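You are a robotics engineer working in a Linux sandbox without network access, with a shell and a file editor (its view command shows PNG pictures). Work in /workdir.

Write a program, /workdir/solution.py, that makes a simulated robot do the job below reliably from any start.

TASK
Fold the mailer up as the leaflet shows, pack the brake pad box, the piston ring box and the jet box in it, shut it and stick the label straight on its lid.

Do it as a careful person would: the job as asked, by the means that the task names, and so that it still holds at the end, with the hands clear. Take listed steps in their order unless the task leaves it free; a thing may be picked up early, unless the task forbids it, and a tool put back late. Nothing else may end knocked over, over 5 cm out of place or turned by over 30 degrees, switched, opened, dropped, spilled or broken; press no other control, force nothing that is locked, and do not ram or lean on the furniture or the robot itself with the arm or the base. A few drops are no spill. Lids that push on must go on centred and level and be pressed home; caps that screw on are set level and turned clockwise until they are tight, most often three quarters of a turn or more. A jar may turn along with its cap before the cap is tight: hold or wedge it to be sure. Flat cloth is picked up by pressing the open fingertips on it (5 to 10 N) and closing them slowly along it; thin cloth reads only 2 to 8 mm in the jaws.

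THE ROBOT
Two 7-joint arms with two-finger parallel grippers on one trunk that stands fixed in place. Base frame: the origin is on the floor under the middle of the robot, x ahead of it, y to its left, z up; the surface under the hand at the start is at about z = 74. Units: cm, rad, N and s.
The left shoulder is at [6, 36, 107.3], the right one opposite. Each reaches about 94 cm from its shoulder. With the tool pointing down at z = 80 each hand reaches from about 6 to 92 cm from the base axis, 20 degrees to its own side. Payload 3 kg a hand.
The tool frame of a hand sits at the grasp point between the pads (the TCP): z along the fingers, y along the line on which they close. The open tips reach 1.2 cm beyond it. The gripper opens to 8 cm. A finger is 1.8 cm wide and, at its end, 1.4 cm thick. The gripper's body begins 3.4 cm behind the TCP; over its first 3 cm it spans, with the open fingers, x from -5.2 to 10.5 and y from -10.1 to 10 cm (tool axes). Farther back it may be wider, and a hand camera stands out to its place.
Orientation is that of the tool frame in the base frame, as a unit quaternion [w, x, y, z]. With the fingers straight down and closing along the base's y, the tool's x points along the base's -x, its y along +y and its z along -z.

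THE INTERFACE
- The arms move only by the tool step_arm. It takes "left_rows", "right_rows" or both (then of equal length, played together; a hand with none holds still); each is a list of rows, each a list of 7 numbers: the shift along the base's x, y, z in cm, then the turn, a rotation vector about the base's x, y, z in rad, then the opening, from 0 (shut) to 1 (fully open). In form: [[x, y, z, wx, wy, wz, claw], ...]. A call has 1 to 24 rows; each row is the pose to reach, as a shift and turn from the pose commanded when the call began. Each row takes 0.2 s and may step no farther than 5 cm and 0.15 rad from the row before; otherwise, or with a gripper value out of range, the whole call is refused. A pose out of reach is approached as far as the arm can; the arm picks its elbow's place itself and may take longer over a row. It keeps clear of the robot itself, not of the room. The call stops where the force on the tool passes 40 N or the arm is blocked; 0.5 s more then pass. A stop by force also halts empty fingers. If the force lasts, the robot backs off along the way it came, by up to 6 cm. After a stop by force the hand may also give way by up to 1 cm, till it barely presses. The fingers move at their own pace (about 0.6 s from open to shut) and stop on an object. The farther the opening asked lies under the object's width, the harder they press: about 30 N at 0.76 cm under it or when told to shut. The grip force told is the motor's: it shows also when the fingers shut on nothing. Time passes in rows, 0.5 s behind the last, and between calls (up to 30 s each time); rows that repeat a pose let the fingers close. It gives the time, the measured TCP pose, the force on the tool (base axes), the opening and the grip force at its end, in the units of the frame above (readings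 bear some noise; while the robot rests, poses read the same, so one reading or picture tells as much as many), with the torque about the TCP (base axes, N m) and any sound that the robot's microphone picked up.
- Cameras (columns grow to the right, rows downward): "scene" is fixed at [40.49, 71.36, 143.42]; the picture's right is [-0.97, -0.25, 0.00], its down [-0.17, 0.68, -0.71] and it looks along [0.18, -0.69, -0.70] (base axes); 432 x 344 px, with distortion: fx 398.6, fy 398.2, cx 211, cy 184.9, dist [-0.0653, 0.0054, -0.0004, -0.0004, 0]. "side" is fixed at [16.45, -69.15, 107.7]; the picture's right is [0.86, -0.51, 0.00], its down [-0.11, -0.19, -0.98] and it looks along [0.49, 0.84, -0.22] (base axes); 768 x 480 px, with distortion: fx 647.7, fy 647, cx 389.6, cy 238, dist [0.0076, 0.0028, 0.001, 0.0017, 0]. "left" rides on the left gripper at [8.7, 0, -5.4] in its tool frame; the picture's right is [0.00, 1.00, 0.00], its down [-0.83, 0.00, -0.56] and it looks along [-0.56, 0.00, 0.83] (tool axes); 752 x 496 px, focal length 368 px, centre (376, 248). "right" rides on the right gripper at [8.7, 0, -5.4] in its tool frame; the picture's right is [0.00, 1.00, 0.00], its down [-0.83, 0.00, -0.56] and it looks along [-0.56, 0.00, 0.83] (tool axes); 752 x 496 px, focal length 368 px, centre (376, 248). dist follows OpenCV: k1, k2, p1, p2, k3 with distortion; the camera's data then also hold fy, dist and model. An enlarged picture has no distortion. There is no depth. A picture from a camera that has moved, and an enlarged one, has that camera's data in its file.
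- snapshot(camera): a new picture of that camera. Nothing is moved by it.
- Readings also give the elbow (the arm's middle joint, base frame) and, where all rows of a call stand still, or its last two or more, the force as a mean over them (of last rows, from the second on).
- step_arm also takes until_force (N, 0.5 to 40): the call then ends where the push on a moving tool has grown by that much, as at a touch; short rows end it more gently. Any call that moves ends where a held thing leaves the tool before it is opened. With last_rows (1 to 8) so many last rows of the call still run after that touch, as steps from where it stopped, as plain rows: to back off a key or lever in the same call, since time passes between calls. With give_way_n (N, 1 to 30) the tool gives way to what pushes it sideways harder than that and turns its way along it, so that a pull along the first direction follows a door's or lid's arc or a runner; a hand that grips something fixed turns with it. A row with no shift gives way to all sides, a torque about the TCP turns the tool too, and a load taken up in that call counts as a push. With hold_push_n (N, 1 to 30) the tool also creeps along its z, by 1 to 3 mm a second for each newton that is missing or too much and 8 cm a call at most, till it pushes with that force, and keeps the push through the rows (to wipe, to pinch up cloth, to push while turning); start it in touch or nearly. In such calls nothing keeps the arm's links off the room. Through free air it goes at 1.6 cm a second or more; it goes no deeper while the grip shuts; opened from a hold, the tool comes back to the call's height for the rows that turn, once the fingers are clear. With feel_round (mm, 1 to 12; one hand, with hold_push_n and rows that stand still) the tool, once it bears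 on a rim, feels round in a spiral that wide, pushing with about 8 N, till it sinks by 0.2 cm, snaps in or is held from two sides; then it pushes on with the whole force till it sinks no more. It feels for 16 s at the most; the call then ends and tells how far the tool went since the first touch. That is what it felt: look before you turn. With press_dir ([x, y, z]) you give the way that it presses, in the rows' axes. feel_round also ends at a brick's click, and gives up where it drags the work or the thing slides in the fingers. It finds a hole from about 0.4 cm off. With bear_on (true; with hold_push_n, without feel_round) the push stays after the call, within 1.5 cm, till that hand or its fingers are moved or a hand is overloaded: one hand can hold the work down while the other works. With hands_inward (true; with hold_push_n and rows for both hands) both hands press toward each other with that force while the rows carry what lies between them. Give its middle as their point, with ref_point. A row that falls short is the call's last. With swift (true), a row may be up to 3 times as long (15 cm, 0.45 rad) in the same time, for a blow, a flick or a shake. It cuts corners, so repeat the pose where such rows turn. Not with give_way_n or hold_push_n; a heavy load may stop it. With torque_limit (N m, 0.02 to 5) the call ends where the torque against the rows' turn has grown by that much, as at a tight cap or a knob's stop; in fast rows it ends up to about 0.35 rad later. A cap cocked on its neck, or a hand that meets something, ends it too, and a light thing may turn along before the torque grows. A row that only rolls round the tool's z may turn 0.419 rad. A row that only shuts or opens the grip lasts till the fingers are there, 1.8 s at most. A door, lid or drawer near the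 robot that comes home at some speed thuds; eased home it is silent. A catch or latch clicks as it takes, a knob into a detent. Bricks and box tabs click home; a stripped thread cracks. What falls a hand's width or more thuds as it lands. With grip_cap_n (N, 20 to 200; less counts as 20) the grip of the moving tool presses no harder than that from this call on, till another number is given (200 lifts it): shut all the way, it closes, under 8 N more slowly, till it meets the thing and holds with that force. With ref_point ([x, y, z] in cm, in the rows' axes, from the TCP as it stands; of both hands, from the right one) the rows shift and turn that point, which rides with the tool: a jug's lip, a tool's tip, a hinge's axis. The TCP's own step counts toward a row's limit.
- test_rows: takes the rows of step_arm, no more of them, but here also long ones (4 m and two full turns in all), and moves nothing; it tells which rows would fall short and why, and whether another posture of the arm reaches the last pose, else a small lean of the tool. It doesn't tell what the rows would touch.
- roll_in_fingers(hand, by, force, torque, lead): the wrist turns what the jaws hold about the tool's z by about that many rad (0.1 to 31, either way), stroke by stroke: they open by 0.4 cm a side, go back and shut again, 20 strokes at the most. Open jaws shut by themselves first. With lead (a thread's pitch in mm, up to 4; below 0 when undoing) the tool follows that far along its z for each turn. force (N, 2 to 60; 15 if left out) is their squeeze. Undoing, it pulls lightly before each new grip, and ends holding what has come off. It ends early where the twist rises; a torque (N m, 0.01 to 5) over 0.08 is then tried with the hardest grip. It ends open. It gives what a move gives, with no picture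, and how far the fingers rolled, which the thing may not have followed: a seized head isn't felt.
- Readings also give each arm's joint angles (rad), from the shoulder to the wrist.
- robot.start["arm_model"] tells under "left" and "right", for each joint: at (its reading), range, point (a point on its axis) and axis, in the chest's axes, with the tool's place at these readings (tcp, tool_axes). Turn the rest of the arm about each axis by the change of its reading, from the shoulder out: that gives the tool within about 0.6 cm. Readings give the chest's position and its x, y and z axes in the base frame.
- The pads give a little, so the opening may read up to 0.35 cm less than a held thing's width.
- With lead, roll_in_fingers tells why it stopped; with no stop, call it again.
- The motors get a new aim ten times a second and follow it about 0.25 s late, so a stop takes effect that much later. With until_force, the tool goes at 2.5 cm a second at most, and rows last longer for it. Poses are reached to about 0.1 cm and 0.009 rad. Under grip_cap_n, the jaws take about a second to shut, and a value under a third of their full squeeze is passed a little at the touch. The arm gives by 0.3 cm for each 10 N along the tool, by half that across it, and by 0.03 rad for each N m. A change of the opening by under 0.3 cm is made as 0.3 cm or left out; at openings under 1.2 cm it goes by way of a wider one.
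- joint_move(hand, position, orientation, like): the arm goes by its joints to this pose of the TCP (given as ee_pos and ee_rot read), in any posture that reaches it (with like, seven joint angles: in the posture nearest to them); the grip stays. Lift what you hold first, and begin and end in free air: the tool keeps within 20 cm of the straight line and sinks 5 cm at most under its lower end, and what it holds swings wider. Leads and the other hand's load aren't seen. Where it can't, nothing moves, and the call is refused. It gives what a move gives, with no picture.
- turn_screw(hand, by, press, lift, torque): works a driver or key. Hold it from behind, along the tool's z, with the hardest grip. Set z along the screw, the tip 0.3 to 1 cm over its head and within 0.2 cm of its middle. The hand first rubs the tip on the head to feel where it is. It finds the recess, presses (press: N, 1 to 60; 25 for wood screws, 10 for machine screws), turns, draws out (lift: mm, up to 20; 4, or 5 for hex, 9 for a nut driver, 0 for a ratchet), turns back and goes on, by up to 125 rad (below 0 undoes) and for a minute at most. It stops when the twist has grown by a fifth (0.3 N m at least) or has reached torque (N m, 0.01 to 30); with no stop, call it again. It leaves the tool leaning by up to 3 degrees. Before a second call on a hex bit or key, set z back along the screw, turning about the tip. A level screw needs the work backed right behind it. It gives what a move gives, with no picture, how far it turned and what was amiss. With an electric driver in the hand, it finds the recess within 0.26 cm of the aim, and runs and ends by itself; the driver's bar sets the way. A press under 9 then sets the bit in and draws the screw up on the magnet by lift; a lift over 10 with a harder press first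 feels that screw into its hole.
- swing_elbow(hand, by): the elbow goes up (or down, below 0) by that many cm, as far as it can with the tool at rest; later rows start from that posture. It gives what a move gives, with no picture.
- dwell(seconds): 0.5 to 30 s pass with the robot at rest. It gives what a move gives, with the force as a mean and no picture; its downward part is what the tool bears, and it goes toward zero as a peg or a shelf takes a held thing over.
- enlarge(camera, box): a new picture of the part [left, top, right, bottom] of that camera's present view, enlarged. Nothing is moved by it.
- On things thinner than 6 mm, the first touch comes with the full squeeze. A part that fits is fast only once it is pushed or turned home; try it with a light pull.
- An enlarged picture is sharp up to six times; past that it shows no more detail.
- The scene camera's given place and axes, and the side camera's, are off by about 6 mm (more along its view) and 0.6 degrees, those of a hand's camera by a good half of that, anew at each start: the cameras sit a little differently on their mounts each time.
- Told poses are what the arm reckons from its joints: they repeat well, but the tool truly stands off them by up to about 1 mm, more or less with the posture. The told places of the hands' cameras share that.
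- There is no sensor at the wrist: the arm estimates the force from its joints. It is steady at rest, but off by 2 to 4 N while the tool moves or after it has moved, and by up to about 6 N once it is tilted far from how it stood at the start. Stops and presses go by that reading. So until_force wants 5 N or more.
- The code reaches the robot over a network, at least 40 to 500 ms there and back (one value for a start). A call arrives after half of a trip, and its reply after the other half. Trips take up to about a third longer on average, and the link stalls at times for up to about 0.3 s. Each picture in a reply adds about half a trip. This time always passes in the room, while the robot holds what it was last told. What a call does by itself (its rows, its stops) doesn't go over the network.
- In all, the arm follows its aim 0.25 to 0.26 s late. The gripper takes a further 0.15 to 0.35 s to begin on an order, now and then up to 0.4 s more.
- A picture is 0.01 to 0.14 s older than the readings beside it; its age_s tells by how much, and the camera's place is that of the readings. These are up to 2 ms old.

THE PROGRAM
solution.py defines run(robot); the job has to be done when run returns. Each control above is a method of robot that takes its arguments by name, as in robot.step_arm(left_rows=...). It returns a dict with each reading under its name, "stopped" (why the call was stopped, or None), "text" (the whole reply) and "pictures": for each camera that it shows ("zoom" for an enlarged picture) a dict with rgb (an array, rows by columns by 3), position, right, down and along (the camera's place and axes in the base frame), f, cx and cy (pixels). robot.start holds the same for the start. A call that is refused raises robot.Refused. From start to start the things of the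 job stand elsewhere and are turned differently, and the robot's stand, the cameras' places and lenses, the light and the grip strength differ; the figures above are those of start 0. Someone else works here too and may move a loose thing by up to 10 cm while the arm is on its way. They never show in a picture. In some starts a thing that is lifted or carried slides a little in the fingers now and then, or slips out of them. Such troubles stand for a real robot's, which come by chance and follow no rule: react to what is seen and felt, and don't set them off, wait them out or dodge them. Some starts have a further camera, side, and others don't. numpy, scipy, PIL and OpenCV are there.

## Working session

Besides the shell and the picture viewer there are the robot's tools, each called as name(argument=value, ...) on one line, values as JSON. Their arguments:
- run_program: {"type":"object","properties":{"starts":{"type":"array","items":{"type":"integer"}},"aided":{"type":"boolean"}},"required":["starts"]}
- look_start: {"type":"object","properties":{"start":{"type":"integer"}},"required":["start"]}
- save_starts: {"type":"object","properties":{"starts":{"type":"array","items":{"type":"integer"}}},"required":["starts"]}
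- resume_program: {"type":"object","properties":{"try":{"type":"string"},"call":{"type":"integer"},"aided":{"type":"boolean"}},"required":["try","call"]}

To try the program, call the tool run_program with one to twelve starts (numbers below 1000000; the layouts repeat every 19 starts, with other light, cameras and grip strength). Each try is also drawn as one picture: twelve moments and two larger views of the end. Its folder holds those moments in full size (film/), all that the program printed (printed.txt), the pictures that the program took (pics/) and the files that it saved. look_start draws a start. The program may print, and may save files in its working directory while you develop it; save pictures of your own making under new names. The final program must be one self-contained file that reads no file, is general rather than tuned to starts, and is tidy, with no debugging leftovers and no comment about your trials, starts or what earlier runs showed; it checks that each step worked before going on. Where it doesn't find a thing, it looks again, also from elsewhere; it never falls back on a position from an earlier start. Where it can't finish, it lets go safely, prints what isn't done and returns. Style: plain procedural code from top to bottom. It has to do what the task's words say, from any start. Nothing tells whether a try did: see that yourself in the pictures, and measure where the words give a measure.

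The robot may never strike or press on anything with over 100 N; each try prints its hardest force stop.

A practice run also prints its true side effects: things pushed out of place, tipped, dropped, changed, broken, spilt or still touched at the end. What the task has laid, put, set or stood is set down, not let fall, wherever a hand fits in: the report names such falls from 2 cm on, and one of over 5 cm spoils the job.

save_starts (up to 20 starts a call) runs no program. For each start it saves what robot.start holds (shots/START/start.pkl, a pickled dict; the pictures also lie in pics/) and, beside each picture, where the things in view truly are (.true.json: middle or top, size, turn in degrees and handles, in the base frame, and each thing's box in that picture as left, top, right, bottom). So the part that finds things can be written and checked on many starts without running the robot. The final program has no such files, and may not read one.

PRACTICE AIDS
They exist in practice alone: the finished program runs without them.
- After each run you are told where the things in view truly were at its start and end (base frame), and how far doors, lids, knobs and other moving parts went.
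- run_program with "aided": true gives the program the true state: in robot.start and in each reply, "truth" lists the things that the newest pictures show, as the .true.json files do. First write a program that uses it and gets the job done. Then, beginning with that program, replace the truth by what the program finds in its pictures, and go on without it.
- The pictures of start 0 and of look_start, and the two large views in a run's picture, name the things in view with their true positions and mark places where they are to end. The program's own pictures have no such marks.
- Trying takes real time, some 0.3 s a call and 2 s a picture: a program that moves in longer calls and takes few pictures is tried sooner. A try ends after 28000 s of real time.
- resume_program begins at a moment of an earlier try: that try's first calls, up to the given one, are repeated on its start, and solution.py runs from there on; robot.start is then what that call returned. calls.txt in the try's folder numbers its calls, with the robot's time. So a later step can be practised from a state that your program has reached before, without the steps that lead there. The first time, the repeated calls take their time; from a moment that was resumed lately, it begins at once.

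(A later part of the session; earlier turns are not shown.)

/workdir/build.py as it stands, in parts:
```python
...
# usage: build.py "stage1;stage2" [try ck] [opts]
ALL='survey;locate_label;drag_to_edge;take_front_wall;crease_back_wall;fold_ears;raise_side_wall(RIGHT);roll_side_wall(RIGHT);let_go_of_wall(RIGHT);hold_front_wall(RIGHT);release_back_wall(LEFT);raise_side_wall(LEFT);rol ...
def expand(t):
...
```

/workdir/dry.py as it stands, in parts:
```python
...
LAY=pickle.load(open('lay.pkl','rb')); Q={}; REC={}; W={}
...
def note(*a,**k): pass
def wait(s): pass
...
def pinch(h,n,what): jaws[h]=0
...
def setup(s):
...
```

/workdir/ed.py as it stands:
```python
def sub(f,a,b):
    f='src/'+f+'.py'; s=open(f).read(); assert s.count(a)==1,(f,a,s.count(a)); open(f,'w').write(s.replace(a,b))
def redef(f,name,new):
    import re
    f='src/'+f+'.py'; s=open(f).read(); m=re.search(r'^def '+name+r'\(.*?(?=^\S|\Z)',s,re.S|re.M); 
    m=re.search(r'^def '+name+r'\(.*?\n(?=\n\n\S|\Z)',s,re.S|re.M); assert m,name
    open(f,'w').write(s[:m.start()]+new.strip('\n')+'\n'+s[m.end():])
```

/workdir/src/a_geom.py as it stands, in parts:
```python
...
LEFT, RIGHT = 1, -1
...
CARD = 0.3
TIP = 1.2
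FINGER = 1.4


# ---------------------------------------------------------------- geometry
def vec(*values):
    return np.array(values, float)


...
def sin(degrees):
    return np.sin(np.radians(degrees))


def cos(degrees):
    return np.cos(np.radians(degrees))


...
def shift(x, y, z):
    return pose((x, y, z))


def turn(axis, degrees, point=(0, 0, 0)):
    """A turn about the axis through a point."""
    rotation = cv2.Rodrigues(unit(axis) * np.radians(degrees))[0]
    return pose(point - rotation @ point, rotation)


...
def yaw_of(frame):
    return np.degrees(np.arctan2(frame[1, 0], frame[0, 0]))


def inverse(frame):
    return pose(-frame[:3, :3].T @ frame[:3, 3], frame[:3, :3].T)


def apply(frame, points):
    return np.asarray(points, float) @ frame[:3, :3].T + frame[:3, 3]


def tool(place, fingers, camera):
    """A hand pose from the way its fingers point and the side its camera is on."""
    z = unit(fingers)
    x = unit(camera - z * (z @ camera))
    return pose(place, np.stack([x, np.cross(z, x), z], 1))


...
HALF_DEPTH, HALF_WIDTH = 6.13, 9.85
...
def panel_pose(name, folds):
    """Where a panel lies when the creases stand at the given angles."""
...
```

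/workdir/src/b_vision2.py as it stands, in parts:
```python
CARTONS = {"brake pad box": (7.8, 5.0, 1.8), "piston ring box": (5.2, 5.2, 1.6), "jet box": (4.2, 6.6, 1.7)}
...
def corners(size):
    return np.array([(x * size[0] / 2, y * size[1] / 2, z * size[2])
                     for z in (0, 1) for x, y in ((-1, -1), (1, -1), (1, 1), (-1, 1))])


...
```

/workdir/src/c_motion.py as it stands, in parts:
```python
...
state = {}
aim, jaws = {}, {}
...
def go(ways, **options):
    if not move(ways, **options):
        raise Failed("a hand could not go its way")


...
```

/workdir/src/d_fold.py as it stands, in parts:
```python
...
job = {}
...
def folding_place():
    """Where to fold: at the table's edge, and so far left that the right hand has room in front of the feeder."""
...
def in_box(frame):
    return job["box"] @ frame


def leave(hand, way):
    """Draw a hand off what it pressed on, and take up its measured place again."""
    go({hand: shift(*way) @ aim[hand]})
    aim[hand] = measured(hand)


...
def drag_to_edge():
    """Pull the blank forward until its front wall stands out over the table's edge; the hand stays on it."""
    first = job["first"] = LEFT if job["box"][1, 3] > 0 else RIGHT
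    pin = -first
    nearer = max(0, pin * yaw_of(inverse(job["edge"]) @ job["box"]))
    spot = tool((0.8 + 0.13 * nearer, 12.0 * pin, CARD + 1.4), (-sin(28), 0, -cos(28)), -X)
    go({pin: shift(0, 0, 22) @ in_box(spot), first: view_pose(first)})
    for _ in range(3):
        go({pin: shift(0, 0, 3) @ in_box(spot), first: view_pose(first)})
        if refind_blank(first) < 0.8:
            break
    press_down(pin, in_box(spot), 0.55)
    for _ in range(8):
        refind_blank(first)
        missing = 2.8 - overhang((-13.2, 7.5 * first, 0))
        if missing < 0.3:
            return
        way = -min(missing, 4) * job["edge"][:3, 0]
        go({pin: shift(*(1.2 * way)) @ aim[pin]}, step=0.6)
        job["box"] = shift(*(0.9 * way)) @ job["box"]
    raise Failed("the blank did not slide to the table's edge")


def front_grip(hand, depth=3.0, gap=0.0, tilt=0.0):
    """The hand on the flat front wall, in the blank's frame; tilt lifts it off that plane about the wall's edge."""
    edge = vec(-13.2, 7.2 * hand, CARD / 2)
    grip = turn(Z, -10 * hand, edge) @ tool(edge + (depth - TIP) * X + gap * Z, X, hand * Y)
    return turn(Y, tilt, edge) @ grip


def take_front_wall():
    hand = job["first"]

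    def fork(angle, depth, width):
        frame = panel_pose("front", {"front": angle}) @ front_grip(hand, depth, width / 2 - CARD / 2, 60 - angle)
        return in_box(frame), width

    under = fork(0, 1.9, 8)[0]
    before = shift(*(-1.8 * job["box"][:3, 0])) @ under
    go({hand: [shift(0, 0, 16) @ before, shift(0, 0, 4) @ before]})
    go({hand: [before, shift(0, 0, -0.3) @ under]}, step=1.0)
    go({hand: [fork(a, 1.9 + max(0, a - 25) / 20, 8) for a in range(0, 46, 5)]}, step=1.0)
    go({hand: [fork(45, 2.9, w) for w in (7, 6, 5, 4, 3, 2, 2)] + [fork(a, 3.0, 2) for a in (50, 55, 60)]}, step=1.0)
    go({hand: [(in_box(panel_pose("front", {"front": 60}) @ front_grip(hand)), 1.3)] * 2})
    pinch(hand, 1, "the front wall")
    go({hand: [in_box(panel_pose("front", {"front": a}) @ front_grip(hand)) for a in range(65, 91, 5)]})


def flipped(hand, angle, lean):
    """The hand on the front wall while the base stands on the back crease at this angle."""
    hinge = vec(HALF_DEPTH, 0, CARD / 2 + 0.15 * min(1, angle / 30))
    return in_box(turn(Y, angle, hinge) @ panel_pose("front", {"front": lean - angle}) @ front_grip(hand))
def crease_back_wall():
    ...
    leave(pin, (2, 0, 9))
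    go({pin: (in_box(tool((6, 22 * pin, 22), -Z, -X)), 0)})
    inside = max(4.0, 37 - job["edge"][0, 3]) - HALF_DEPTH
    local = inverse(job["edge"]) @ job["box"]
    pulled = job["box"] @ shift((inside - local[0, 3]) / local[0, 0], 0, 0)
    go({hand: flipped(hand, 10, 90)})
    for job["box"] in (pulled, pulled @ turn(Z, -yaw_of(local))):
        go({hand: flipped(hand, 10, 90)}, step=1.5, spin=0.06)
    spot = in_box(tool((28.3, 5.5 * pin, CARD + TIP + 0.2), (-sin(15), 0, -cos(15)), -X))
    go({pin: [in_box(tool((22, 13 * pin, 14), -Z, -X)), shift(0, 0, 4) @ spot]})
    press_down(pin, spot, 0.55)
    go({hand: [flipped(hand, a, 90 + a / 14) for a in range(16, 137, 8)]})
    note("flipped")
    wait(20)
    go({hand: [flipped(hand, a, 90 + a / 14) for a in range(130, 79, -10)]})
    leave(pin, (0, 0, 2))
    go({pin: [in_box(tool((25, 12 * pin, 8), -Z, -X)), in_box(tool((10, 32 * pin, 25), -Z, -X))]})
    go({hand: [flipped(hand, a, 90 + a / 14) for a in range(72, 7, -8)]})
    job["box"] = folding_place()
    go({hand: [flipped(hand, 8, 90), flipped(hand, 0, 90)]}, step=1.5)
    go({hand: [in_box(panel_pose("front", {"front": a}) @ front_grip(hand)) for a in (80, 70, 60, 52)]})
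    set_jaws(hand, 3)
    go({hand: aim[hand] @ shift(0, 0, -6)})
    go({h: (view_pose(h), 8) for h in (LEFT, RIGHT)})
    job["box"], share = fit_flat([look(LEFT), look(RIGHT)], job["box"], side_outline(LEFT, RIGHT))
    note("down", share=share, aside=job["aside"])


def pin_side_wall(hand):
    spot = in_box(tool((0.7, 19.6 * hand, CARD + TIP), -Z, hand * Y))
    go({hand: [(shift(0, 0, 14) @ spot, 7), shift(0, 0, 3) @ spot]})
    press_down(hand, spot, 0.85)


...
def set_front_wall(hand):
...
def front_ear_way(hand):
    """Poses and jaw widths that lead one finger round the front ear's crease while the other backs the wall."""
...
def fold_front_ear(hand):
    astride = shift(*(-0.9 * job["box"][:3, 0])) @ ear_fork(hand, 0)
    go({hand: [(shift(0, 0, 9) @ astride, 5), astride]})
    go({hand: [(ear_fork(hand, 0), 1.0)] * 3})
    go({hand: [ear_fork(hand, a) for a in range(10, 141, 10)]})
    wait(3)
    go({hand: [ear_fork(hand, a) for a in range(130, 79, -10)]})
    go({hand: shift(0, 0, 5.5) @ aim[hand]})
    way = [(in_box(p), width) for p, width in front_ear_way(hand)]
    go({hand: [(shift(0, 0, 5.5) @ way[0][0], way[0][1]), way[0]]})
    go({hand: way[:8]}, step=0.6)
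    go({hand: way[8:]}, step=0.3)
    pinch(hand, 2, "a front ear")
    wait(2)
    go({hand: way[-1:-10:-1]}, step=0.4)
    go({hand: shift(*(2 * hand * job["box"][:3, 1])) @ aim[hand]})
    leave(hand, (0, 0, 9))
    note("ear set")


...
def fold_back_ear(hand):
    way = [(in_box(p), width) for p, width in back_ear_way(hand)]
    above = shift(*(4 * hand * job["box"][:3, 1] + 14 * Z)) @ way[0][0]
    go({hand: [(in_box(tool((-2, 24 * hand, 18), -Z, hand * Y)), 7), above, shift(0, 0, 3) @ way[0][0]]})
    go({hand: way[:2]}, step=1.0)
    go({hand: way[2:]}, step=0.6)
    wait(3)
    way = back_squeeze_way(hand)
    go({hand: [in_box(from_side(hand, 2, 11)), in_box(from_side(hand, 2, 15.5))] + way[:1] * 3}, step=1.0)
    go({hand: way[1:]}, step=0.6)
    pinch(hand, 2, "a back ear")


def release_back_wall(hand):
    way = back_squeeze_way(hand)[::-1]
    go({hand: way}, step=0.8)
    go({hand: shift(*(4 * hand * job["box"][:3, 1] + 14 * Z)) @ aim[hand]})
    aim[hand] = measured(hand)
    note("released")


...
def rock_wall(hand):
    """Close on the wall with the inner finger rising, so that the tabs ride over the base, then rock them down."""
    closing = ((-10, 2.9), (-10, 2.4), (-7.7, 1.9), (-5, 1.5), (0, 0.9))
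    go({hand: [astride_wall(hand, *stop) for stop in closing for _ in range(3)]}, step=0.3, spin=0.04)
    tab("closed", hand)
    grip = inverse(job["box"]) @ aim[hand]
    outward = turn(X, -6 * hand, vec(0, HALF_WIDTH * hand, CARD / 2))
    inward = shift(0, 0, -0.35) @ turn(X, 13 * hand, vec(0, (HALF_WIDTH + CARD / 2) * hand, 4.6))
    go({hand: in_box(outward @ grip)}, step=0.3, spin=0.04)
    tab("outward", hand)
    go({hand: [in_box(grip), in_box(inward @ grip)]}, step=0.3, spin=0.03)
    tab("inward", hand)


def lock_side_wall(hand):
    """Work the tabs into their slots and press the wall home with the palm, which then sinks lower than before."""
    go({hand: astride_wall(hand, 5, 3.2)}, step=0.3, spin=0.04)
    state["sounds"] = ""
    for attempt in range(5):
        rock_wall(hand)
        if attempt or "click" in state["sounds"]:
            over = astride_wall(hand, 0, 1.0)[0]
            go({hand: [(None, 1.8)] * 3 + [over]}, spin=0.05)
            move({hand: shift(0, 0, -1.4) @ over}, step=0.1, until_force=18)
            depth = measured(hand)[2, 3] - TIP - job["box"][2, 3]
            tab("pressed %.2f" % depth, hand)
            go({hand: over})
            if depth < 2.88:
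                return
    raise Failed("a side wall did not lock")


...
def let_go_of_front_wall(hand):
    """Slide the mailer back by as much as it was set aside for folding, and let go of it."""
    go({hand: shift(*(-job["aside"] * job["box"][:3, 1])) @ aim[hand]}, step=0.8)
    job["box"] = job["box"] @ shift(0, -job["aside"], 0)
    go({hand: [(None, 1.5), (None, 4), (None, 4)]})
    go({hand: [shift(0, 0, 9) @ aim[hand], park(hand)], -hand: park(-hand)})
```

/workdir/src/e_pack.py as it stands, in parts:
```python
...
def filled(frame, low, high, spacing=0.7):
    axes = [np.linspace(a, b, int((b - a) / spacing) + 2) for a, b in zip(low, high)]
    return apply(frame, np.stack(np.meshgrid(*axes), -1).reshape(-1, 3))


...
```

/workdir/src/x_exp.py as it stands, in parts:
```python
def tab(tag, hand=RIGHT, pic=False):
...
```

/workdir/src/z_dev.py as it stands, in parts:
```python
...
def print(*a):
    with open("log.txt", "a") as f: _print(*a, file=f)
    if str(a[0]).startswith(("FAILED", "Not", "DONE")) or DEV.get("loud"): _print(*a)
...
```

resume_program(try="053_start20", call=174, aided=true)

```text
start 20: the program ran to its end; ended at 536 s after 62 calls; force stops 0; side effects: none; picture: runs/057_start20/film.png
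truly, at the start (base frame, cm): mailer middle [47.1, -10.3, 74.1], turned -109.0 degrees; brake pad box middle [66.4, 17.9, 74.9], turned 38.0 degrees; mailer inside top [47.5, -10.5, 74.3], turned -109.0 degrees; piston ring box middle [81.3, 20.3, 74.8], turned -135.0 degrees; jet box middle [65.6, 5.8, 74.8], turned -105.0 degrees; label middle [64.3, -38.9, 81.5], turned -89.0 degrees; mailer right back ear middle [52.2, -25.1, 74.1], turned to 0.0 degrees (shut 90.0, open 0.0); mailer back wall middle [56.3, -13.5, 74.1], turned to -0.0 degrees (shut 90.0, open 0.0); mailer right outer wall middle [42.8, -23.0, 74.1], turned to 0.0 degrees (shut 90.0, open 0.0); mailer right wall top middle [41.5, -26.7, 74.1], turned to 0.0 degrees (shut 90.0, open 0.0); mailer right lid wing middle [61.7, -27.4, 74.1], turned to 0.0 degrees (shut 90.0, open 0.0); mailer lid middle [65.3, -16.6, 74.1], turned to -0.0 degrees (shut 90.0, open 0.0); mailer right inner wall middle [40.3, -30.3, 74.1], turned to 0.0 degrees (shut 90.0, open 0.0); mailer right front ear middle [34.1, -18.8, 74.1], turned to -0.0 degrees (shut 90.0, open 0.0); mailer front wall middle [38.0, -7.2, 74.1], turned to 0.0 degrees (shut 90.0, open 0.0); mailer left back ear middle [60.2, -1.9, 74.1], turned to 0.0 degrees (shut 90.0, open 0.0)
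truly, at the end (base frame, cm): mailer middle [43.7, -6.9, 74.1], turned -89.0 degrees; brake pad box middle [66.4, 17.9, 74.9], turned 38.0 degrees; mailer inside top [44.1, -6.9, 74.3], turned -89.0 degrees; piston ring box middle [81.3, 20.3, 74.8], turned -135.0 degrees; jet box middle [65.6, 5.8, 74.8], turned -105.0 degrees; label middle [64.3, -38.9, 81.5], turned -89.0 degrees; mailer right lid wing middle [50.4, -18.1, 87.3], turned to -1.1 degrees (shut 90.0, open 0.0); mailer left lid wing middle [49.8, 4.6, 87.3], turned to -0.9 degrees (shut 90.0, open 0.0); mailer right wall top middle [43.9, -16.4, 81.3], turned to 88.3 degrees (shut 90.0, open 0.0); mailer left wall top middle [43.5, 2.6, 81.3], turned to 88.6 degrees (shut 90.0, open 0.0); mailer right outer wall middle [43.9, -16.7, 77.7], turned to 89.6 degrees (shut 90.0, open 0.0); mailer left outer wall middle [43.4, 2.9, 77.7], turned to 89.6 degrees (shut 90.0, open 0.0); mailer right front ear middle [40.6, -16.5, 77.6], turned to 89.7 degrees (shut 90.0, open 0.0); mailer left front ear middle [40.1, 2.5, 77.6], turned to 90.0 degrees (shut 90.0, open 0.0); mailer right inner wall middle [43.9, -16.0, 77.8], turned to 91.1 degrees (shut 90.0, open 0.0); mailer left inner wall middle [43.5, 2.2, 77.8], turned to 90.8 degrees (shut 90.0, open 0.0)
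truly, parts that move: mailer right back ear turns from 90 (shut) to 0 (open) degrees: 0 at the start, 0 to 90 on the way, 89.6 at the end; mailer back wall turns from 90 (shut) to 0 (open) degrees: -0 at the start, -0 to 88.4 on the way, 88 at the end; mailer right outer wall turns from 90 (shut) to 0 (open) degrees: 0 at the start, 0 to 90.3 on the way, 89.6 at the end; mailer right wall top turns from 90 (shut) to 0 (open) degrees: 0 at the start, 0 to 88.3 on the way, 88.3 at the end; mailer right lid wing turns from 90 (shut) to 0 (open) degrees: 0 at the start, -1.2 to 0 on the way, -1.1 at the end; mailer lid turns from 90 (shut) to 0 (open) degrees: -0 at the start, -1.1 to -0 on the way, -1.1 at the end; mailer right inner wall turns from 90 (shut) to 0 (open) degrees: 0 at the start, 0 to 109.7 on the way, 91.1 at the end; mailer right front ear turns from 90 (shut) to 0 (open) degrees: -0 at the start, -0 to 90 on the way, 89.7 at the end
[179] closed o89.9 t70.7 i109.3 tab y0.65 z0.27 | F[ 3  0 -1] w0.94 z3.49 clicks 0
[181] outward o89.9 t71.3 i108.8 tab y0.64 z0.26 | F[2 5 0] w1.09 z3.47 clicks 0
  #182  heard: click, click
[183] inward o90.3 t79.7 i100.6 tab y0.64 z0.16 | F[2 2 6] w1.29 z3.34 clicks 2
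[186] pressed 2.74 o89.6 t88.3 i91.1 tab y0.77 z0.07 | F[-1 -1  2] w1.76 z2.80 clicks 2
[190] off: B=88 Lbe=172 Lfe=96 Lw=-6 Ri=91 Rt=88 M=[ 0.1 -0.1  0.1  0.4  0. ] | L[ 1 -1  1] 0.51 R[ 1 -1  1] 3.43 clicks=2
[194] pinch the front wall: B=88 Lbe=172 Lfe=96 Lw=-6 Ri=91 Rt=88 M=[-0.  -0.1  0.1  0.4  0. ] | L[-2 -3  1] 0.51 R[ 4  1 -1] 0.27
[197] released: B=88 Lfe=96 Ri=91 Rt=88 M=[-0.  -0.2  0.1 -0.6  0. ] | L[0 0 0] 5.46 R[ 2 -1 -2] 0.27
[201] fit: B=88 Lfe=96 Ri=91 Rt=88 M=[-0.1 -0.   0.1 -0.4  0. ] | L[1 1 0] 7.96 R[2 0 1] 0.27 share=1.0
[216] opened: Lbe=103 Lfe=97 Li=10 Lt=24 Ri=91 Rt=88 M=[ 0.  -0.   0.1 -0.4  0. ] | L[ 1 -2  4] 4.56 R[ 2 -2 -4] 0.27
[218] 140: Lbe=95 Lfe=96 Li=34 Lt=99 Ri=91 Rt=88 M=[ 0.  -0.   0.1 -0.4  0. ] | L[ 0 -2  7] 3.12 R[ 2 -1  0] 0.27
  #220 stopped in row 15 (left hand): the held thing left the tool; the comma 
[222] closed o90.0 t70.2 i109.9 tab y0.64 z0.27 | F[ 2 -2  1] w0.94 z3.49 clicks 0
[224] outward o89.9 t71.1 i108.9 tab y0.65 z0.26 | F[ 0 -7 -1] w1.09 z3.49 clicks 0
  #225  heard: click, click
[226] inward o90.3 t80.4 i99.9 tab y0.64 z0.15 | F[-1 -1  8] w1.29 z3.28 clicks 2
[229] pressed 2.72 o89.6 t88.6 i90.8 tab y0.77 z0.06 | F[1 0 3] w1.76 z2.78 clicks 2
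[233] off: Li=91 Lt=89 Ri=91 Rt=88 M=[ 0.  -0.   0.1 -0.4  0. ] | L[ 0 -1 -1] 3.47 R[2 0 0] 0.27 clicks=2
DONE 236
```

```bash
cd /workdir && python3 - <<'E'
from ed import *
sub('d_fold','''    outward = turn(X, -6 * hand, vec(0, HALF_WIDTH * hand, CARD / 2))
''','')
sub('d_fold','''    go({hand: in_box(outward @ grip)}, step=0.3, spin=0.04)
    tab("outward", hand)
    go({hand: [in_box(grip), in_box(inward @ grip)]}, step=0.3, spin=0.03)
''','''    go({hand: in_box(inward @ grip)}, step=0.3, spin=0.03)
''')
sub('d_fold','depth < 2.88','depth < 2.87')
E
for s in 22 28 34 36 27; do echo "== $s"; cut -c1-260 runs/051_start$s/log.txt | tail -7; ls runs/051_start$s | grep -c joints; done; cat kin.py; sed -n 1,80p dry.py
```

```text
== 22
[26] blank:  M=[-0.1 -0.1  0.1 -0.4  0. ]  | L[-6  1 15] 7.98 R[ 0 -1  0] 8.00 share=0.98
[29] blank:  M=[-0.  -0.1  0.1 -0.3  0. ]  | L[ 5  0 12] 7.98 R[ 0 -1  0] 8.00 share=1.0
[32] blank:  M=[-0.1  0.   0.  -0.4  0. ]  | L[ 5  0 12] 7.98 R[ 0 -1  0] 8.00 share=1.0
[35] blank:  M=[-0.1 -0.1  0.   0.1  0. ]  | L[ 4  0 11] 7.98 R[ 0 -1  0] 8.00 share=0.99
  #36  right hand out of reach, approached as far as the arm can: row 6 (row 6: joint 4 at its end (1 is at the shoulder); short by 2.6 cm and 0.07 rad)
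FAILED in take_front_wall a hand could not go its way [691, 543]
[37] failed:  M=[-0.2 -0.   0.   0.1  0. ]  | L[ 1  0 13] 7.98 R[1 2 1] 8.00
0
== 28
[21] blank:  M=[-0.  -0.1  0.  -0.1  0. ]  | L[ 1 -1  1] 8.00 R[ 1 -2  0] 8.00 share=1.0
[26] blank:  M=[-0.  -0.1  0.  -0.1  0. ]  | L[ 1 -1  1] 8.00 R[-3 -4 14] 7.96 share=1.0
[29] blank:  M=[ 0.  -0.1  0.1  0.1  0. ]  | L[ 1 -1  1] 8.00 R[7 2 9] 8.00 share=1.0
[32] blank:  M=[ 0.1  0.   0.  -0.6  0. ]  | L[ 1 -2  1] 8.00 R[ 6  0 10] 8.00 share=1.0
  #33  left hand out of reach, approached as far as the arm can: row 3 (row 3: the arm would meet the robot's body; short by 2.7 cm and 0.07 rad)
FAILED in take_front_wall a hand could not go its way [691, 543]
[34] failed:  M=[-0.1 -0.   0.  -0.6  0. ]  | L[ 1 -3  2] 8.00 R[ 3  0 11] 7.92
0
== 34
[29] blank:  M=[0.1 0.1 0.  0.7 0. ]  | L[-1  0  0] 8.00 R[ 4 -1  9] 8.00 share=0.99
[32] blank:  M=[0.1 0.1 0.1 0.7 0. ]  | L[-1  0  0] 8.00 R[5 0 9] 8.00 share=0.98
[35] blank:  M=[0.1 0.  0.  0.4 0. ]  | L[-1  1  0] 8.00 R[ 4 -2  9] 7.96 share=0.99
[38] blank:  M=[ 0.1 -0.   0.   0.6  0. ]  | L[-1  0  0] 8.00 R[ 5 -1 10] 7.98 share=0.99
  #39  left hand out of reach, approached as far as the arm can: row 5 (row 5: joint 4 at its end (1 is at the shoulder); short by 2.3 cm and 0.052 rad)
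FAILED in take_front_wall a hand could not go its way [691, 543]
[40] failed:  M=[ 0.1 -0.   0.   0.6  0. ]  | L[-1  2  0] 8.00 R[ 3 -1 11] 7.98
0
== 36
[26] blank:  M=[ 0.   0.1 -0.   0.3  0. ]  | L[-3  0 14] 7.99 R[-1  1  0] 7.99 share=1.0
[29] blank:  M=[-0.   0.1 -0.   0.4  0. ]  | L[ 7 -1 11] 7.99 R[-1  1  0] 7.99 share=1.0
[32] blank:  M=[-0.   0.1 -0.  -0.3  0. ]  | L[ 7 -1 11] 7.99 R[-1  1  0] 7.99 share=1.0
[35] blank:  M=[ 0.   0.1 -0.  -0.4  0. ]  | L[ 8 -1 11] 7.99 R[-1  1  0] 7.99 share=0.99
  #36  right hand out of reach, approached as far as the arm can: row 5 (row 5: joint 4 at its end (1 is at the shoulder); short by 2.9 cm and 0.07 rad)
FAILED in take_front_wall a hand could not go its way [691, 543]
[37] failed:  M=[-0.2  0.1 -0.  -0.4  0. ]  | L[ 6  0 13] 7.99 R[-1 -1  1] 7.99
0
== 27
[17] label:  M=[ 0.1 -0.  -0.  -0.3  0. ]  | L[-1 -1  3] 8.00 R[2 0 1] 8.00 xy=[ 68.5 -32.6] yaw=-30.44 share=0.95
[21] blank:  M=[ 0.1  0.  -0.  -0.4  0. ]  | L[0 0 2] 8.00 R[0 0 0] 8.00 share=1.0
[26] blank:  M=[ 0.1  0.  -0.  -0.4  0. ]  | L[-6  2 16] 7.98 R[0 0 0] 8.00 share=1.0
[33] pinch the front wall: F=50 M=[ 1.2 -0.1 -0.   3.6  0. ]  | L[ 1 -2 14] 7.98 R[4 1 8] 0.50
  #44  right hand out of reach, approached as far as the arm can: row 5 (row 5: joint 3, 6 at its end (1 is at the shoulder); short by 0.8 cm and 0.0 rad)
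FAILED in crease_back_wall a hand could not go its way [720, 543]
[45] failed: B=15 F=69 lid=13 M=[ 1.7 -0.9  4.6  0.  28. ]  | L[ 3  0 10] 0.00 R[-8 -3  2] 0.29
0
# offline kinematics (dev only)
import pickle, numpy as np, cv2
from scipy.spatial.transform import Rotation
_S=pickle.load(open('shots/0/start.pkl','rb'))
ARM={}
for h,n in ((1,'left'),(-1,'right')):
    m=_S['arm_model'][n]; T=np.eye(4); T[:3,:3]=np.array(m['tool_axes']).T; T[:3,3]=np.array(m['tcp'])+(0,0,107.3)
    u,_,vt=np.linalg.svd(T[:3,:3]); T[:3,:3]=u@vt
    ax=np.array(m['axis']); ax/=np.linalg.norm(ax,axis=1,keepdims=True)
    ARM[h]=dict(at=np.array(m['at']),rng=np.array(m['range']),p=np.array(m['point'])+(0,0,107.3),ax=ax,T=T)
def fk(h,q):
    A=ARM[h]; R=np.eye(3); t=np.zeros(3); P=[]; W=[]
    for i in range(7):
        P.append(R@A['p'][i]+t); W.append(R@A['ax'][i])
        r=cv2.Rodrigues(A['ax'][i]*(q[i]-A['at'][i]))[0]; t=t+R@(A['p'][i]-r@A['p'][i]); R=R@r
    T=np.eye(4); T[:3,:3]=R@A['T'][:3,:3]; T[:3,3]=R@A['T'][:3,3]+t
    return T,np.array(P),np.array(W)
def ik(h,q,G,its=6,pull=0.25):
    A=ARM[h]; lo,hi=A['rng'].T; q=q.copy()
    for k in range(its+25):
        T,P,W=fk(h,q); e=np.r_[(G[:3,3]-T[:3,3])/20,cv2.Rodrigues(G[:3,:3]@T[:3,:3].T)[0][:,0]]
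        if k>=its and np.abs(e).max()<2e-3: break
        J=np.vstack([np.cross(W,T[:3,3]-P).T/20,W.T])
        g=-0.3*np.array([0,0,q[2],0,0.3*q[4],0,0])+(np.clip(0.35-(q-lo),0,1)**2-np.clip(0.35-(hi-q),0,1)**2)*12
        free=np.ones(7)
        for _ in range(3):
            Jf=J*free; Ji=Jf.T@np.linalg.inv(Jf@Jf.T+2e-4*np.eye(6)); d=Ji@e
            if k<its: d=d+np.clip(pull*(np.diag(free)-Ji@Jf)@g,-.05,.05)
            d*=min(1,0.25/(np.abs(d).max()+1e-9))
            bad=((q+d<lo)&(q<lo+1e-6))|((q+d>hi)&(q>hi-1e-6))
            if not (bad&(free>0)).any(): break
            free[bad]=0
        q=np.clip(q+d,lo,hi)
    return q,np.abs(e).max()*20
def seg(a,b,n): return a+(b-a)*np.linspace(0,1,n)[:,None]
def spheres(h,q):
    T,P,W=fk(h,q); tcp,(x,y,z)=T[:3,3],T[:3,:3].T; p7=tcp-21.1*z
    parts=[(seg(P[1],P[2],5),7),(seg(P[2],P[3],2),7),(seg(P[3],P[4],8),7),(seg(P[4],p7,2),6.5),(seg(p7-4*z,tcp-11*z,4),5.5)]
    return np.vstack([np.c_[p,np.full(len(p),r)] for p,r in parts])
def hand_pts(T):
    pts=[(x,y,z) for x in(-3,3) for y in (-10.1,-5,0,5,10.1) for z in(-3.4,-10)]+[(x,y,z) for x in (7,10.5) for y in(-2.2,2.2) for z in(-3.6,-7.4)]+[(-5.2,0,-4.5),(0,0,1.2)]
    return np.array(pts)@T[:3,:3].T+T[:3,3]
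def arm_gap(qs):
    S={h:spheres(h,qs[h]) for h in qs}; H={h:np.c_[hand_pts(fk(h,qs[h])[0]),np.zeros(30)] for h in qs}
    def gap(a,b): return (np.linalg.norm(a[:,None,:3]-b[None,:,:3],axis=2)-a[:,None,3]-b[None,:,3]).min()
    return min(gap(S[1],S[-1]),gap(S[1],H[-1]),gap(H[1],S[-1]))
def platform_gap(h,q):
    T=fk(h,q)[0]; p=hand_pts(T); s=spheres(h,q)[7:]
    d=lambda p: np.hypot((p[:,0]-15).clip(0),(p[:,2]-74).clip(0))+np.maximum(p[:,0]-15,p[:,2]-74).clip(None,0)
    return min(d(p).min(),(d(s)-s[:,3]).min())
def table_gap(h,q,edge):
    s=spheres(h,q)[7:]; s=s[s[:,0]>edge-5]
    return (s[:,2]-74-s[:,3]).min() if len(s) else 99
# dry run of the whole program on kinematics only: python3 dry.py layouts [from..to] [margin]
import sys,glob,pickle
from kin import *
exec(''.join(open(f).read() for f in sorted(glob.glob('src/[a-w]_*.py'))))
np.set_printoptions(precision=1,suppress=True,linewidth=170)
LAY=pickle.load(open('lay.pkl','rb')); Q={}; REC={}; W={}
ALL=eval(open('build.py').read().split('ALL=')[1].split('\n')[0])
def note(*a,**k): pass
def wait(s): pass
def measured(h): return aim[h]
def opening(h): return jaws[h]
def force(h): return vec(0,0,0)
def pinch(h,n,what): jaws[h]=0
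def look(h): return None
def holds(n): return True
def rec(k,v,line):
    r=REC.setdefault(W['stage'],{})
    if k not in r or v<r[k][0]: r[k]=(v,line)
def move(ways,step=4.0,spin=0.13,slack=1.2,carrying=False,**o):
    rows=plan_rows(ways,max(step,3),0.13); f=sys._getframe(1)
    while f.f_code.co_name in ('go','leave','set_jaws','press_down'): f=f.f_back
    line=f.f_code.co_name[:12]+':%d'%f.f_lineno
    for i in range(len(next(iter(rows.values())))):
        for h in rows:
            G,w=rows[h][i]
            if np.abs(G-aim[h]).max()>1e-6:
                Q[h],e=ik(h,Q[h],G,its=2); lo,hi=ARM[h]['rng'].T; m=np.minimum(Q[h]-lo,hi-Q[h]); n='LR'[h<0]
                rec(n+'err',-e,line); rec(n+'j%d'%(m.argmin()+1),m.min(),line); rec(n+'plat',platform_gap(h,Q[h]),line); rec(n+'table',table_gap(h,Q[h],job['edge'][0,3]),line)
            aim[h],jaws[h]=G,w
        rec('arms',arm_gap(Q),line)
    state['sounds']+='click'
    return not (o.get('until_force',99)<6)
def fit_flat(v,frame,*a): return frame,1.0
def refind_blank(h): return 0
def find_mailer(v,frame,r): return frame,1.0
def find_label(v,level,win,*a,**k): return (W['label'] if level>81.3 and not W.get('taken') else label_place()),1.0
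def leaflet_points(v): return W['leaf']
def find_block(v,name,size,level,wanted=None):
    if level>74.2: return (job['box'],0) if name in W['packed'] else None
    return W['B'][name],0.0
_place=place_carton
def place_carton(name,*a): _place(name,*a); W['packed'].add(name)
_take=take_label
def take_label(*a): r=_take(*a); W['taken']=True; return r
def setup(s):
    d=LAY[s]; e=min((25.6,30.7,35.6,40.6),key=lambda k:abs(k-d['edge'])); T=d['T']; job.clear(); REC.clear(); W.clear(); state['sounds']=''
    job.update(box=d['M'].copy(),edge=shift(e,d['M'][1,3],74))
    W.update(label=upright(*T['label']['centre'],T['label']['yaw']+90),packed=set(),B={n:upright(*T[n]['centre'][:2],74,T[n]['yaw']+(90 if 'brake' in n else 0)) for n in CARTONS},
        leaf=np.array([(e+50.3+.25*z,y,74+z) for y in np.arange(-15,25.,2)+d['M'][1,3] for z in range(1,30,2)]))
    S=pickle.load(open(f'shots/{s}/start.pkl','rb'))
    for h in (1,-1):
        Q[h]=np.array(S[NAME[h]+'_joint angles']); aim[h]=fk(h,Q[h])[0]; jaws[h]=8
    W['stage']='survey'; go({hand: tool((44, 24 * hand, TABLE + 30), -Z, hand * Y) for hand in (LEFT, RIGHT)})
LIM=dict(err=-0.15,plat=1.6,table=1.0,arms=3.0)
def report(s):
    out=[]
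    for st,r in REC.items():
        bad=['%s=%.2f@%s'%(k,v,l) for k,(v,l) in r.items() if v<LIM.get(k[1:] if k!='arms' else k,0.02)]
        if bad: out.append('   '+st+': '+' '.join(bad))
    print(s,'edge %.0f y %.0f'%(job['edge'][0,3],job['box'][1,3]),'first',job.get('first'),'aside',job.get('aside')); print('\n'.join(out)) if out else 0
if __name__=='__main__':
    last=sys.argv[2] if len(sys.argv)>2 else None
    for s in eval(sys.argv[1]):
        setup(s)
        for st in ALL[1:]:
            W['stage']=st
            try: eval(st if '(' in st else st+'()')
            except Failed as e: print('   FAILED',st,e); break
            if st==last: break
        report(s); sys.stdout.flush()
```

```bash
cd /workdir && cat > t_room.py <<'E'
import sys; sys.argv=['x','[]']
exec(open('dry.py').read().split("if __name__")[0])
for s in range(19):
    setup(s); job['label']=W['label']; e=job['edge'][0,3]; ym=job['box'][1,3]
    p=folding_place()
    T=LAY[s]['T']
    others={k:v for k,v in T.items() if not k.startswith('mailer') and k not in CARTONS and k!='label'}
    pts={n:filled(W['B'][n],*corners(CARTONS[n])[[0,6]]) for n in CARTONS}
    txt=' '.join('%s x>%.0f y%.0f..%.0f'%(n[0],q[:,0].min()-e,q[:,1].min()-ym,q[:,1].max()-ym) for n,q in pts.items())
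    print(s,'e%.0f ym%.0f x0 %.0f'%(e,ym,job['box'][0,3]-e),'aside',job['aside'],txt,'label',np.round(W['label'][:2,3]-(e,ym)),round(yaw_of(W['label'])),list(others))
E
python3 t_room.py; grep -h "other arm" runs/049_start*/log.txt | cut -c1-220; tail -3 runs/049_start9/log.txt | cut -c1-220
```

```text
0 e36 ym1 x0 14 aside 0.0 b x>21 y29..37 p x>28 y29..35 j x>31 y18..23 label [ 35. -25.] -17 ['label feeder']
1 e36 ym-10 x0 12 aside 3.5 b x>26 y24..33 p x>42 y27..34 j x>26 y13..19 label [ 29. -29.] 1 ['label feeder', 'washed float bowl']
2 e31 ym0 x0 12 aside 0.0 b x>28 y23..28 p x>38 y21..28 j x>36 y12..19 label [ 33. -30.] 6 ['label feeder']
3 e36 ym-12 x0 13 aside 6.5 b x>15 y27..34 p x>35 y24..30 j x>26 y26..33 label [ 25. -29.] 29 ['label feeder']
4 e31 ym4 x0 15 aside 0.0 b x>25 y27..34 p x>37 y16..23 j x>25 y17..23 label [ 33. -26.] -2 ['label feeder', 'green bowl gasket']
5 e36 ym-10 x0 11 aside 0.0 b x>28 y20..28 p x>39 y18..25 j x>12 y25..32 label [ 37. -29.] 0 ['label feeder']
6 e31 ym1 x0 18 aside 6.5 b x>29 y18..26 p x>38 y16..23 j x>43 y26..33 label [ 29. -24.] -30 ['label feeder']
7 e41 ym3 x0 10 aside 0.0 b x>27 y20..26 p x>40 y22..27 j x>28 y13..18 label [ 33. -28.] -9 ['label feeder']
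8 e36 ym-2 x0 10 aside 0.0 b x>31 y18..24 p x>40 y4..10 j x>46 y18..25 label [ 33. -30.] -31 []
9 e26 ym15 x0 11 aside 0.0 b x>25 y13..20 p x>41 y17..24 j x>41 y7..14 label [ 27. -33.] -21 ['label feeder']
10 e31 ym-6 x0 13 aside 8.0 b x>26 y24..32 p x>42 y22..28 j x>33 y18..23 label [ 28. -25.] -10 ['label feeder']
11 e26 ym7 x0 15 aside 6.5 b x>24 y25..35 p x>36 y30..35 j x>38 y19..26 label [ 28. -28.] 15 ['label feeder']
12 e31 ym-6 x0 18 aside 8.5 b x>17 y33..38 p x>35 y29..36 j x>26 y21..25 label [ 30. -20.] -25 ['label feeder']
13 e31 ym-2 x0 14 aside 5.5 b x>27 y21..28 p x>40 y11..18 j x>31 y13..18 label [ 28. -29.] 15 ['label feeder']
14 e36 ym-7 x0 14 aside 0.0 b x>25 y24..33 p x>40 y15..22 j x>39 y27..34 label [ 38. -26.] -18 ['label feeder']
15 e31 ym7 x0 13 aside 0.0 b x>26 y14..19 p x>37 y14..19 j x>48 y19..25 label [ 29. -32.] 14 ['label feeder']
16 e26 ym-7 x0 15 aside 0.0 b x>27 y20..27 p x>39 y18..25 j x>31 y13..18 label [ 31. -31.] 20 ['label feeder']
17 e26 ym-2 x0 16 aside 0.0 b x>23 y29..34 p x>39 y18..24 j x>24 y22..26 label [ 33. -24.] -18 ['label feeder']
18 e26 ym-2 x0 11 aside 6.5 b x>24 y20..28 p x>37 y20..27 j x>30 y12..18 label [ 26. -27.] -22 ['label feeder']
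  #50  left hand out of reach, approached as far as the arm can: row 15 (row 15: the arm would meet the other arm; short by 1.3 cm and 0.0 rad)
  #28  right hand out of reach, approached as far as the arm can: row 4 (row 4: the arm would meet the robot's body; short by 0.7 cm and 0.0 rad)
FAILED in take_front_wall a hand could not go its way [691, 543]
[29] failed:  M=[0.  0.  0.  0.2 0. ] | L[-4  0 15] 7.98 R[0 0 0] 8.00
```

```bash
cd /workdir && python3 - <<'E'
from ed import *
redef('d_fold','folding_place','''
def within_reach(hand, place):
    """Whether a hand that points down at this place is far enough from its shoulder for the elbow to bend so far."""
    return np.linalg.norm(place[:2] - SHOULDER * (1, hand)) > 27


def folding_places():
    """Where to fold the front ears, and where the rest: at the table's edge, with room in front of the feeder."""
    feeder = np.vstack([filled(job["label"], (-1.85, -6, 0), (9.95, 6, 0)), filled(job["label"], (-4.25, -3, 0), (0, 3, 0))])
    at_edge = job["edge"] @ shift(HALF_DEPTH + 1.2, apply(inverse(job["edge"]), job["box"][:3, 3])[1], 0)
    for job["aside"] in np.arange(0, 8.6, 0.5):
        place = at_edge @ shift(0, job["aside"], 0)
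        x, y, _ = apply(inverse(place), feeder).T
        roomy = np.hypot((x - 16.7).clip(0), (np.abs(y + 19) - 8).clip(0)).min() > 1.8
        if roomy and within_reach(RIGHT, apply(place, (-8, -13.7, 0))):
            break
    for first in [place] + [at_edge @ shift(inward, 0, 0) for inward in np.arange(0, 9, 0.5)]:
        if all(within_reach(hand, apply(first, (-8, 13.7 * hand, 0))) for hand in (LEFT, RIGHT)):
            break
    return first, place
''')
sub('a_geom','FINGER = 1.4\n','FINGER = 1.4\nSHOULDER = np.array((6.0, 36.0))\n')
sub('d_fold','''    first = job["first"] = LEFT if job["box"][1, 3] > 0 else RIGHT
    pin = -first
    nearer = max(0, pin * yaw_of(inverse(job["edge"]) @ job["box"]))
''','''    yaw = yaw_of(inverse(job["edge"]) @ job["box"])
    first = LEFT if yaw > 0 else RIGHT
    if not within_reach(first, vec(job["edge"][0, 3] - 2, job["box"][1, 3] + 7.2 * first)):
        first = -first
    job["first"], pin = first, -first
    nearer = max(0, pin * yaw)
''')
sub('d_fold','missing = 2.8 - overhang','missing = 2.3 - overhang')
redef('d_fold','take_front_wall','''
def take_front_wall():
    """Hook one finger under the front wall's edge, swing the wall up between the fingers and pinch it."""
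    hand = job["first"]

    def fork(angle, depth, width, pitch=70):
        frame = panel_pose("front", {"front": angle}) @ front_grip(hand, depth, width / 2 - CARD / 2, pitch - angle)
        return in_box(frame), width

    def back(frame, up):
        return shift(*(up * Z - 1.4 * job["box"][:3, 0])) @ frame

    under = fork(0, 2.1, 8)[0]
    go({hand: [back(fork(0, 2.1, 8, 90)[0], 10), back(under, 3.5)]})
    go({hand: [back(under, 0), under]}, step=1.0)
    go({hand: [fork(a, 2.1 + max(0, a - 35) / 25, 8) for a in range(0, 56, 5)]}, step=1.0)
    go({hand: [fork(55, 2.9, w) for w in (7, 6, 5, 4, 3, 2, 2)] + [fork(a, 3.0, 2) for a in (60, 65, 70)]}, step=1.0)
    go({hand: [(in_box(panel_pose("front", {"front": 70}) @ front_grip(hand)), 1.3)] * 2})
    pinch(hand, 1, "the front wall")
    go({hand: [in_box(panel_pose("front", {"front": a}) @ front_grip(hand)) for a in range(75, 91, 5)]})
''')
sub('d_fold','''spot = in_box(tool((28.3, 5.5 * pin, CARD + TIP + 0.2), (-sin(15), 0, -cos(15)), -X))''',
 '''spot = in_box(tool((28.3, 5.7 * pin, CARD + TIP + 0.4), (-sin(12), -pin * sin(10), -1), -X))''')
sub('d_fold','''    job["box"] = folding_place()
''','''    job["box"], job["place"] = folding_places()
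''')
sub('d_fold','''    pinch(hand, 2, "a front ear")
    wait(2)
    go({hand: way[-1:-10:-1]}, step=0.4)
''','''    pinch(hand, 2, "a front ear")
    wait(2)


def release_front_ear(hand):
    go({hand: [(in_box(p), width) for p, width in front_ear_way(hand)[-1:-10:-1]]}, step=0.4)
''')
redef('d_fold','fold_ears','''
def slide_mailer(hand, place):
    """Slide the mailer to a place with the hand that holds it."""
    go({hand: place @ inverse(job["box"]) @ aim[hand]}, step=0.8)
    job["box"] = place


def change_pin(hand):
    """Hold the blank down with this hand and free the other."""
    pin_side_wall(hand)
    leave(-hand, (0, 0, 14))


def fold_front_ears():
    pin_side_wall(RIGHT)
    set_front_wall(LEFT)
    fold_front_ear(LEFT)
    release_front_ear(LEFT)
    change_pin(LEFT)
    fold_front_ear(RIGHT)
    if np.linalg.norm(job["place"][:2, 3] - job["box"][:2, 3]) > 0.6:
        leave(LEFT, (0, 0, 3))
        slide_mailer(RIGHT, job["place"])
        pin_side_wall(LEFT)
    release_front_ear(RIGHT)


def fold_back_ears():
    fold_back_ear(RIGHT)
    release_back_wall(RIGHT)
    go({RIGHT: in_box(tool((1, -24, 18), -Z, -Y))})
    change_pin(RIGHT)
    fold_back_ear(LEFT)
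    leave(RIGHT, (0, 0, 14))
''')
sub('d_fold','(in_box(tool((-2, 24 * hand, 18), -Z, hand * Y)), 7)','(in_box(tool((1, 24 * hand, 18), -Z, hand * Y)), 7)')
sub('d_fold','''    go({hand: shift(*(-job["aside"] * job["box"][:3, 1])) @ aim[hand]}, step=0.8)
    job["box"] = job["box"] @ shift(0, -job["aside"], 0)
''','''    slide_mailer(hand, job["box"] @ shift(0, -job["aside"], 0))
''')
s=open('build.py').read().replace('fold_ears','fold_front_ears;fold_back_ears'); open('build.py','w').write(s)
s=open('dry.py').read().replace("def note(*a,**k): pass","def note(*a,**k): pass\ndef tab(*a,**k): pass").replace("    state['sounds']+='click'\n","    state['sounds']+='click'\n    if o.get('until_force')==18: aim[h]=shift(0,0,0)@aim[h]\n"); open('dry.py','w').write(s)
s=open('t_room.py').read().replace("p=folding_place()","a,b=folding_places(); print('   A',np.round(a[:2,3]-(e,ym),1),'B',np.round(b[:2,3]-(e,ym),1),end=' ')").replace(",txt,'label',np.round(W['label'][:2,3]-(e,ym)),round(yaw_of(W['label'])),list(others)",""); open('t_room.py','w').write(s)
E
python3 t_room.py; timeout 500 python3 dry.py "[3,9,11,16,18]" fold_back_ears
```

```text
   A [7.3 0. ] B [7.3 0. ] 0 e36 ym1 x0 14 aside 0.0
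   A [7.3 3.5] B [7.3 3.5] 1 e36 ym-10 x0 12 aside 3.5
   A [7.3 0. ] B [7.3 0. ] 2 e31 ym0 x0 12 aside 0.0
   A [7.3 6.5] B [7.3 6.5] 3 e36 ym-12 x0 13 aside 6.5
   A [7.3 0. ] B [7.3 0. ] 4 e31 ym4 x0 15 aside 0.0
   A [7.3 0. ] B [7.3 0. ] 5 e36 ym-10 x0 11 aside 0.0
   A [7.3 6.5] B [7.3 6.5] 6 e31 ym1 x0 18 aside 6.5
   A [7.3 0. ] B [7.3 0. ] 7 e41 ym3 x0 10 aside 0.0
   A [7.3 0. ] B [7.3 0. ] 8 e36 ym-2 x0 10 aside 0.0
   A [14.3  0. ] B [7.3 0. ] 9 e26 ym15 x0 11 aside 0.0
   A [7.3 8. ] B [7.3 8. ] 10 e31 ym-6 x0 13 aside 8.0
   A [10.8  0. ] B [7.3 6.5] 11 e26 ym7 x0 15 aside 6.5
   A [7.3 8.5] B [7.3 8.5] 12 e31 ym-6 x0 18 aside 8.5
   A [7.3 5.5] B [7.3 5.5] 13 e31 ym-2 x0 14 aside 5.5
   A [7.3 0. ] B [7.3 0. ] 14 e36 ym-7 x0 14 aside 0.0
   A [7.3 0. ] B [7.3 0. ] 15 e31 ym7 x0 13 aside 0.0
   A [7.3 4. ] B [7.3 4. ] 16 e26 ym-7 x0 15 aside 4.0
   A [7.3 0. ] B [7.3 0. ] 17 e26 ym-2 x0 16 aside 0.0
   A [7.3 0. ] B [7.3 6.5] 18 e26 ym-2 x0 11 aside 6.5
3 edge 36 y -8 first 1 aside 8.5
   fold_front_ears: Rj7=0.00@fold_front_e:797
9 edge 26 y 16 first -1 aside 0.0
   take_front_wall: Rplat=-0.16@take_front_w:709
   fold_front_ears: Lerr=-2.70@set_front_wa:768 Lj4=0.00@set_front_wa:768 Lplat=1.07@set_front_wa:768 Lj2=0.00@set_front_wa:768 Lj1=0.00@fold_front_e:797 Lj7=0.00@fold_front_e:799 Rj7=0.00@fold_front_e:797
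   fold_back_ears: Lj4=0.01@change_pin:875
11 edge 26 y 14 first -1 aside 5.5
   take_front_wall: Rplat=0.01@take_front_w:709
   crease_back_wall: Rerr=-4.90@crease_back_:749 Rj1=0.00@crease_back_:749
   fold_front_ears: arms=-0.63@slide_mailer:868 Lerr=-0.85@fold_front_e:797 Lj4=0.00@set_front_wa:768 Lplat=1.07@set_front_wa:769
   fold_back_ears: Lj4=0.01@fold_back_ea:848
16 edge 26 y -3 first -1 aside 3.0
   take_front_wall: Rj4=0.00@take_front_w:708 Rplat=0.28@take_front_w:709
   crease_back_wall: Rerr=-5.98@crease_back_:749 Rj4=0.00@crease_back_:737 Rplat=0.34@crease_back_:746 Rj1=0.00@crease_back_:748
   fold_front_ears: Rerr=-4.34@pin_side_wal:756 Rj1=0.00@pin_side_wal:756 arms=-0.03@set_front_wa:769 Rj5=0.00@pin_side_wal:756 Rj6=0.00@pin_side_wal:756 Lplat=1.07@set_front_wa:769 Lj7=0.00@fold_front_e:797
   fold_back_ears: Rerr=-2.01@fold_back_ea:895 Rj6=0.00@fold_back_ea:848 Rj5=0.00@fold_back_ea:848
18 edge 26 y 5 first -1 aside 5.5
   take_front_wall: Rj4=0.02@take_front_w:708 Rplat=-0.16@take_front_w:709 Rj6=0.00@take_front_w:709
   crease_back_wall: Rerr=-4.56@crease_back_:749 Rj4=0.01@crease_back_:749 Rplat=0.33@crease_back_:746 Rj6=0.00@crease_back_:749 Rj5=0.00@crease_back_:749
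   fold_front_ears: Rerr=-4.13@fold_front_e:797 Rj5=0.00@pin_side_wal:756 Rj6=0.00@change_pin:875 Lplat=1.07@set_front_wa:769 Lj7=0.00@fold_front_e:797 Rj7=0.00@fold_front_e:797 Rj4=0.00@fold_front_e:797
```

```bash
cd /workdir && python3 build.py ".." "{'cam':'scene','boxes':True}"
```

```text
(no output)
```

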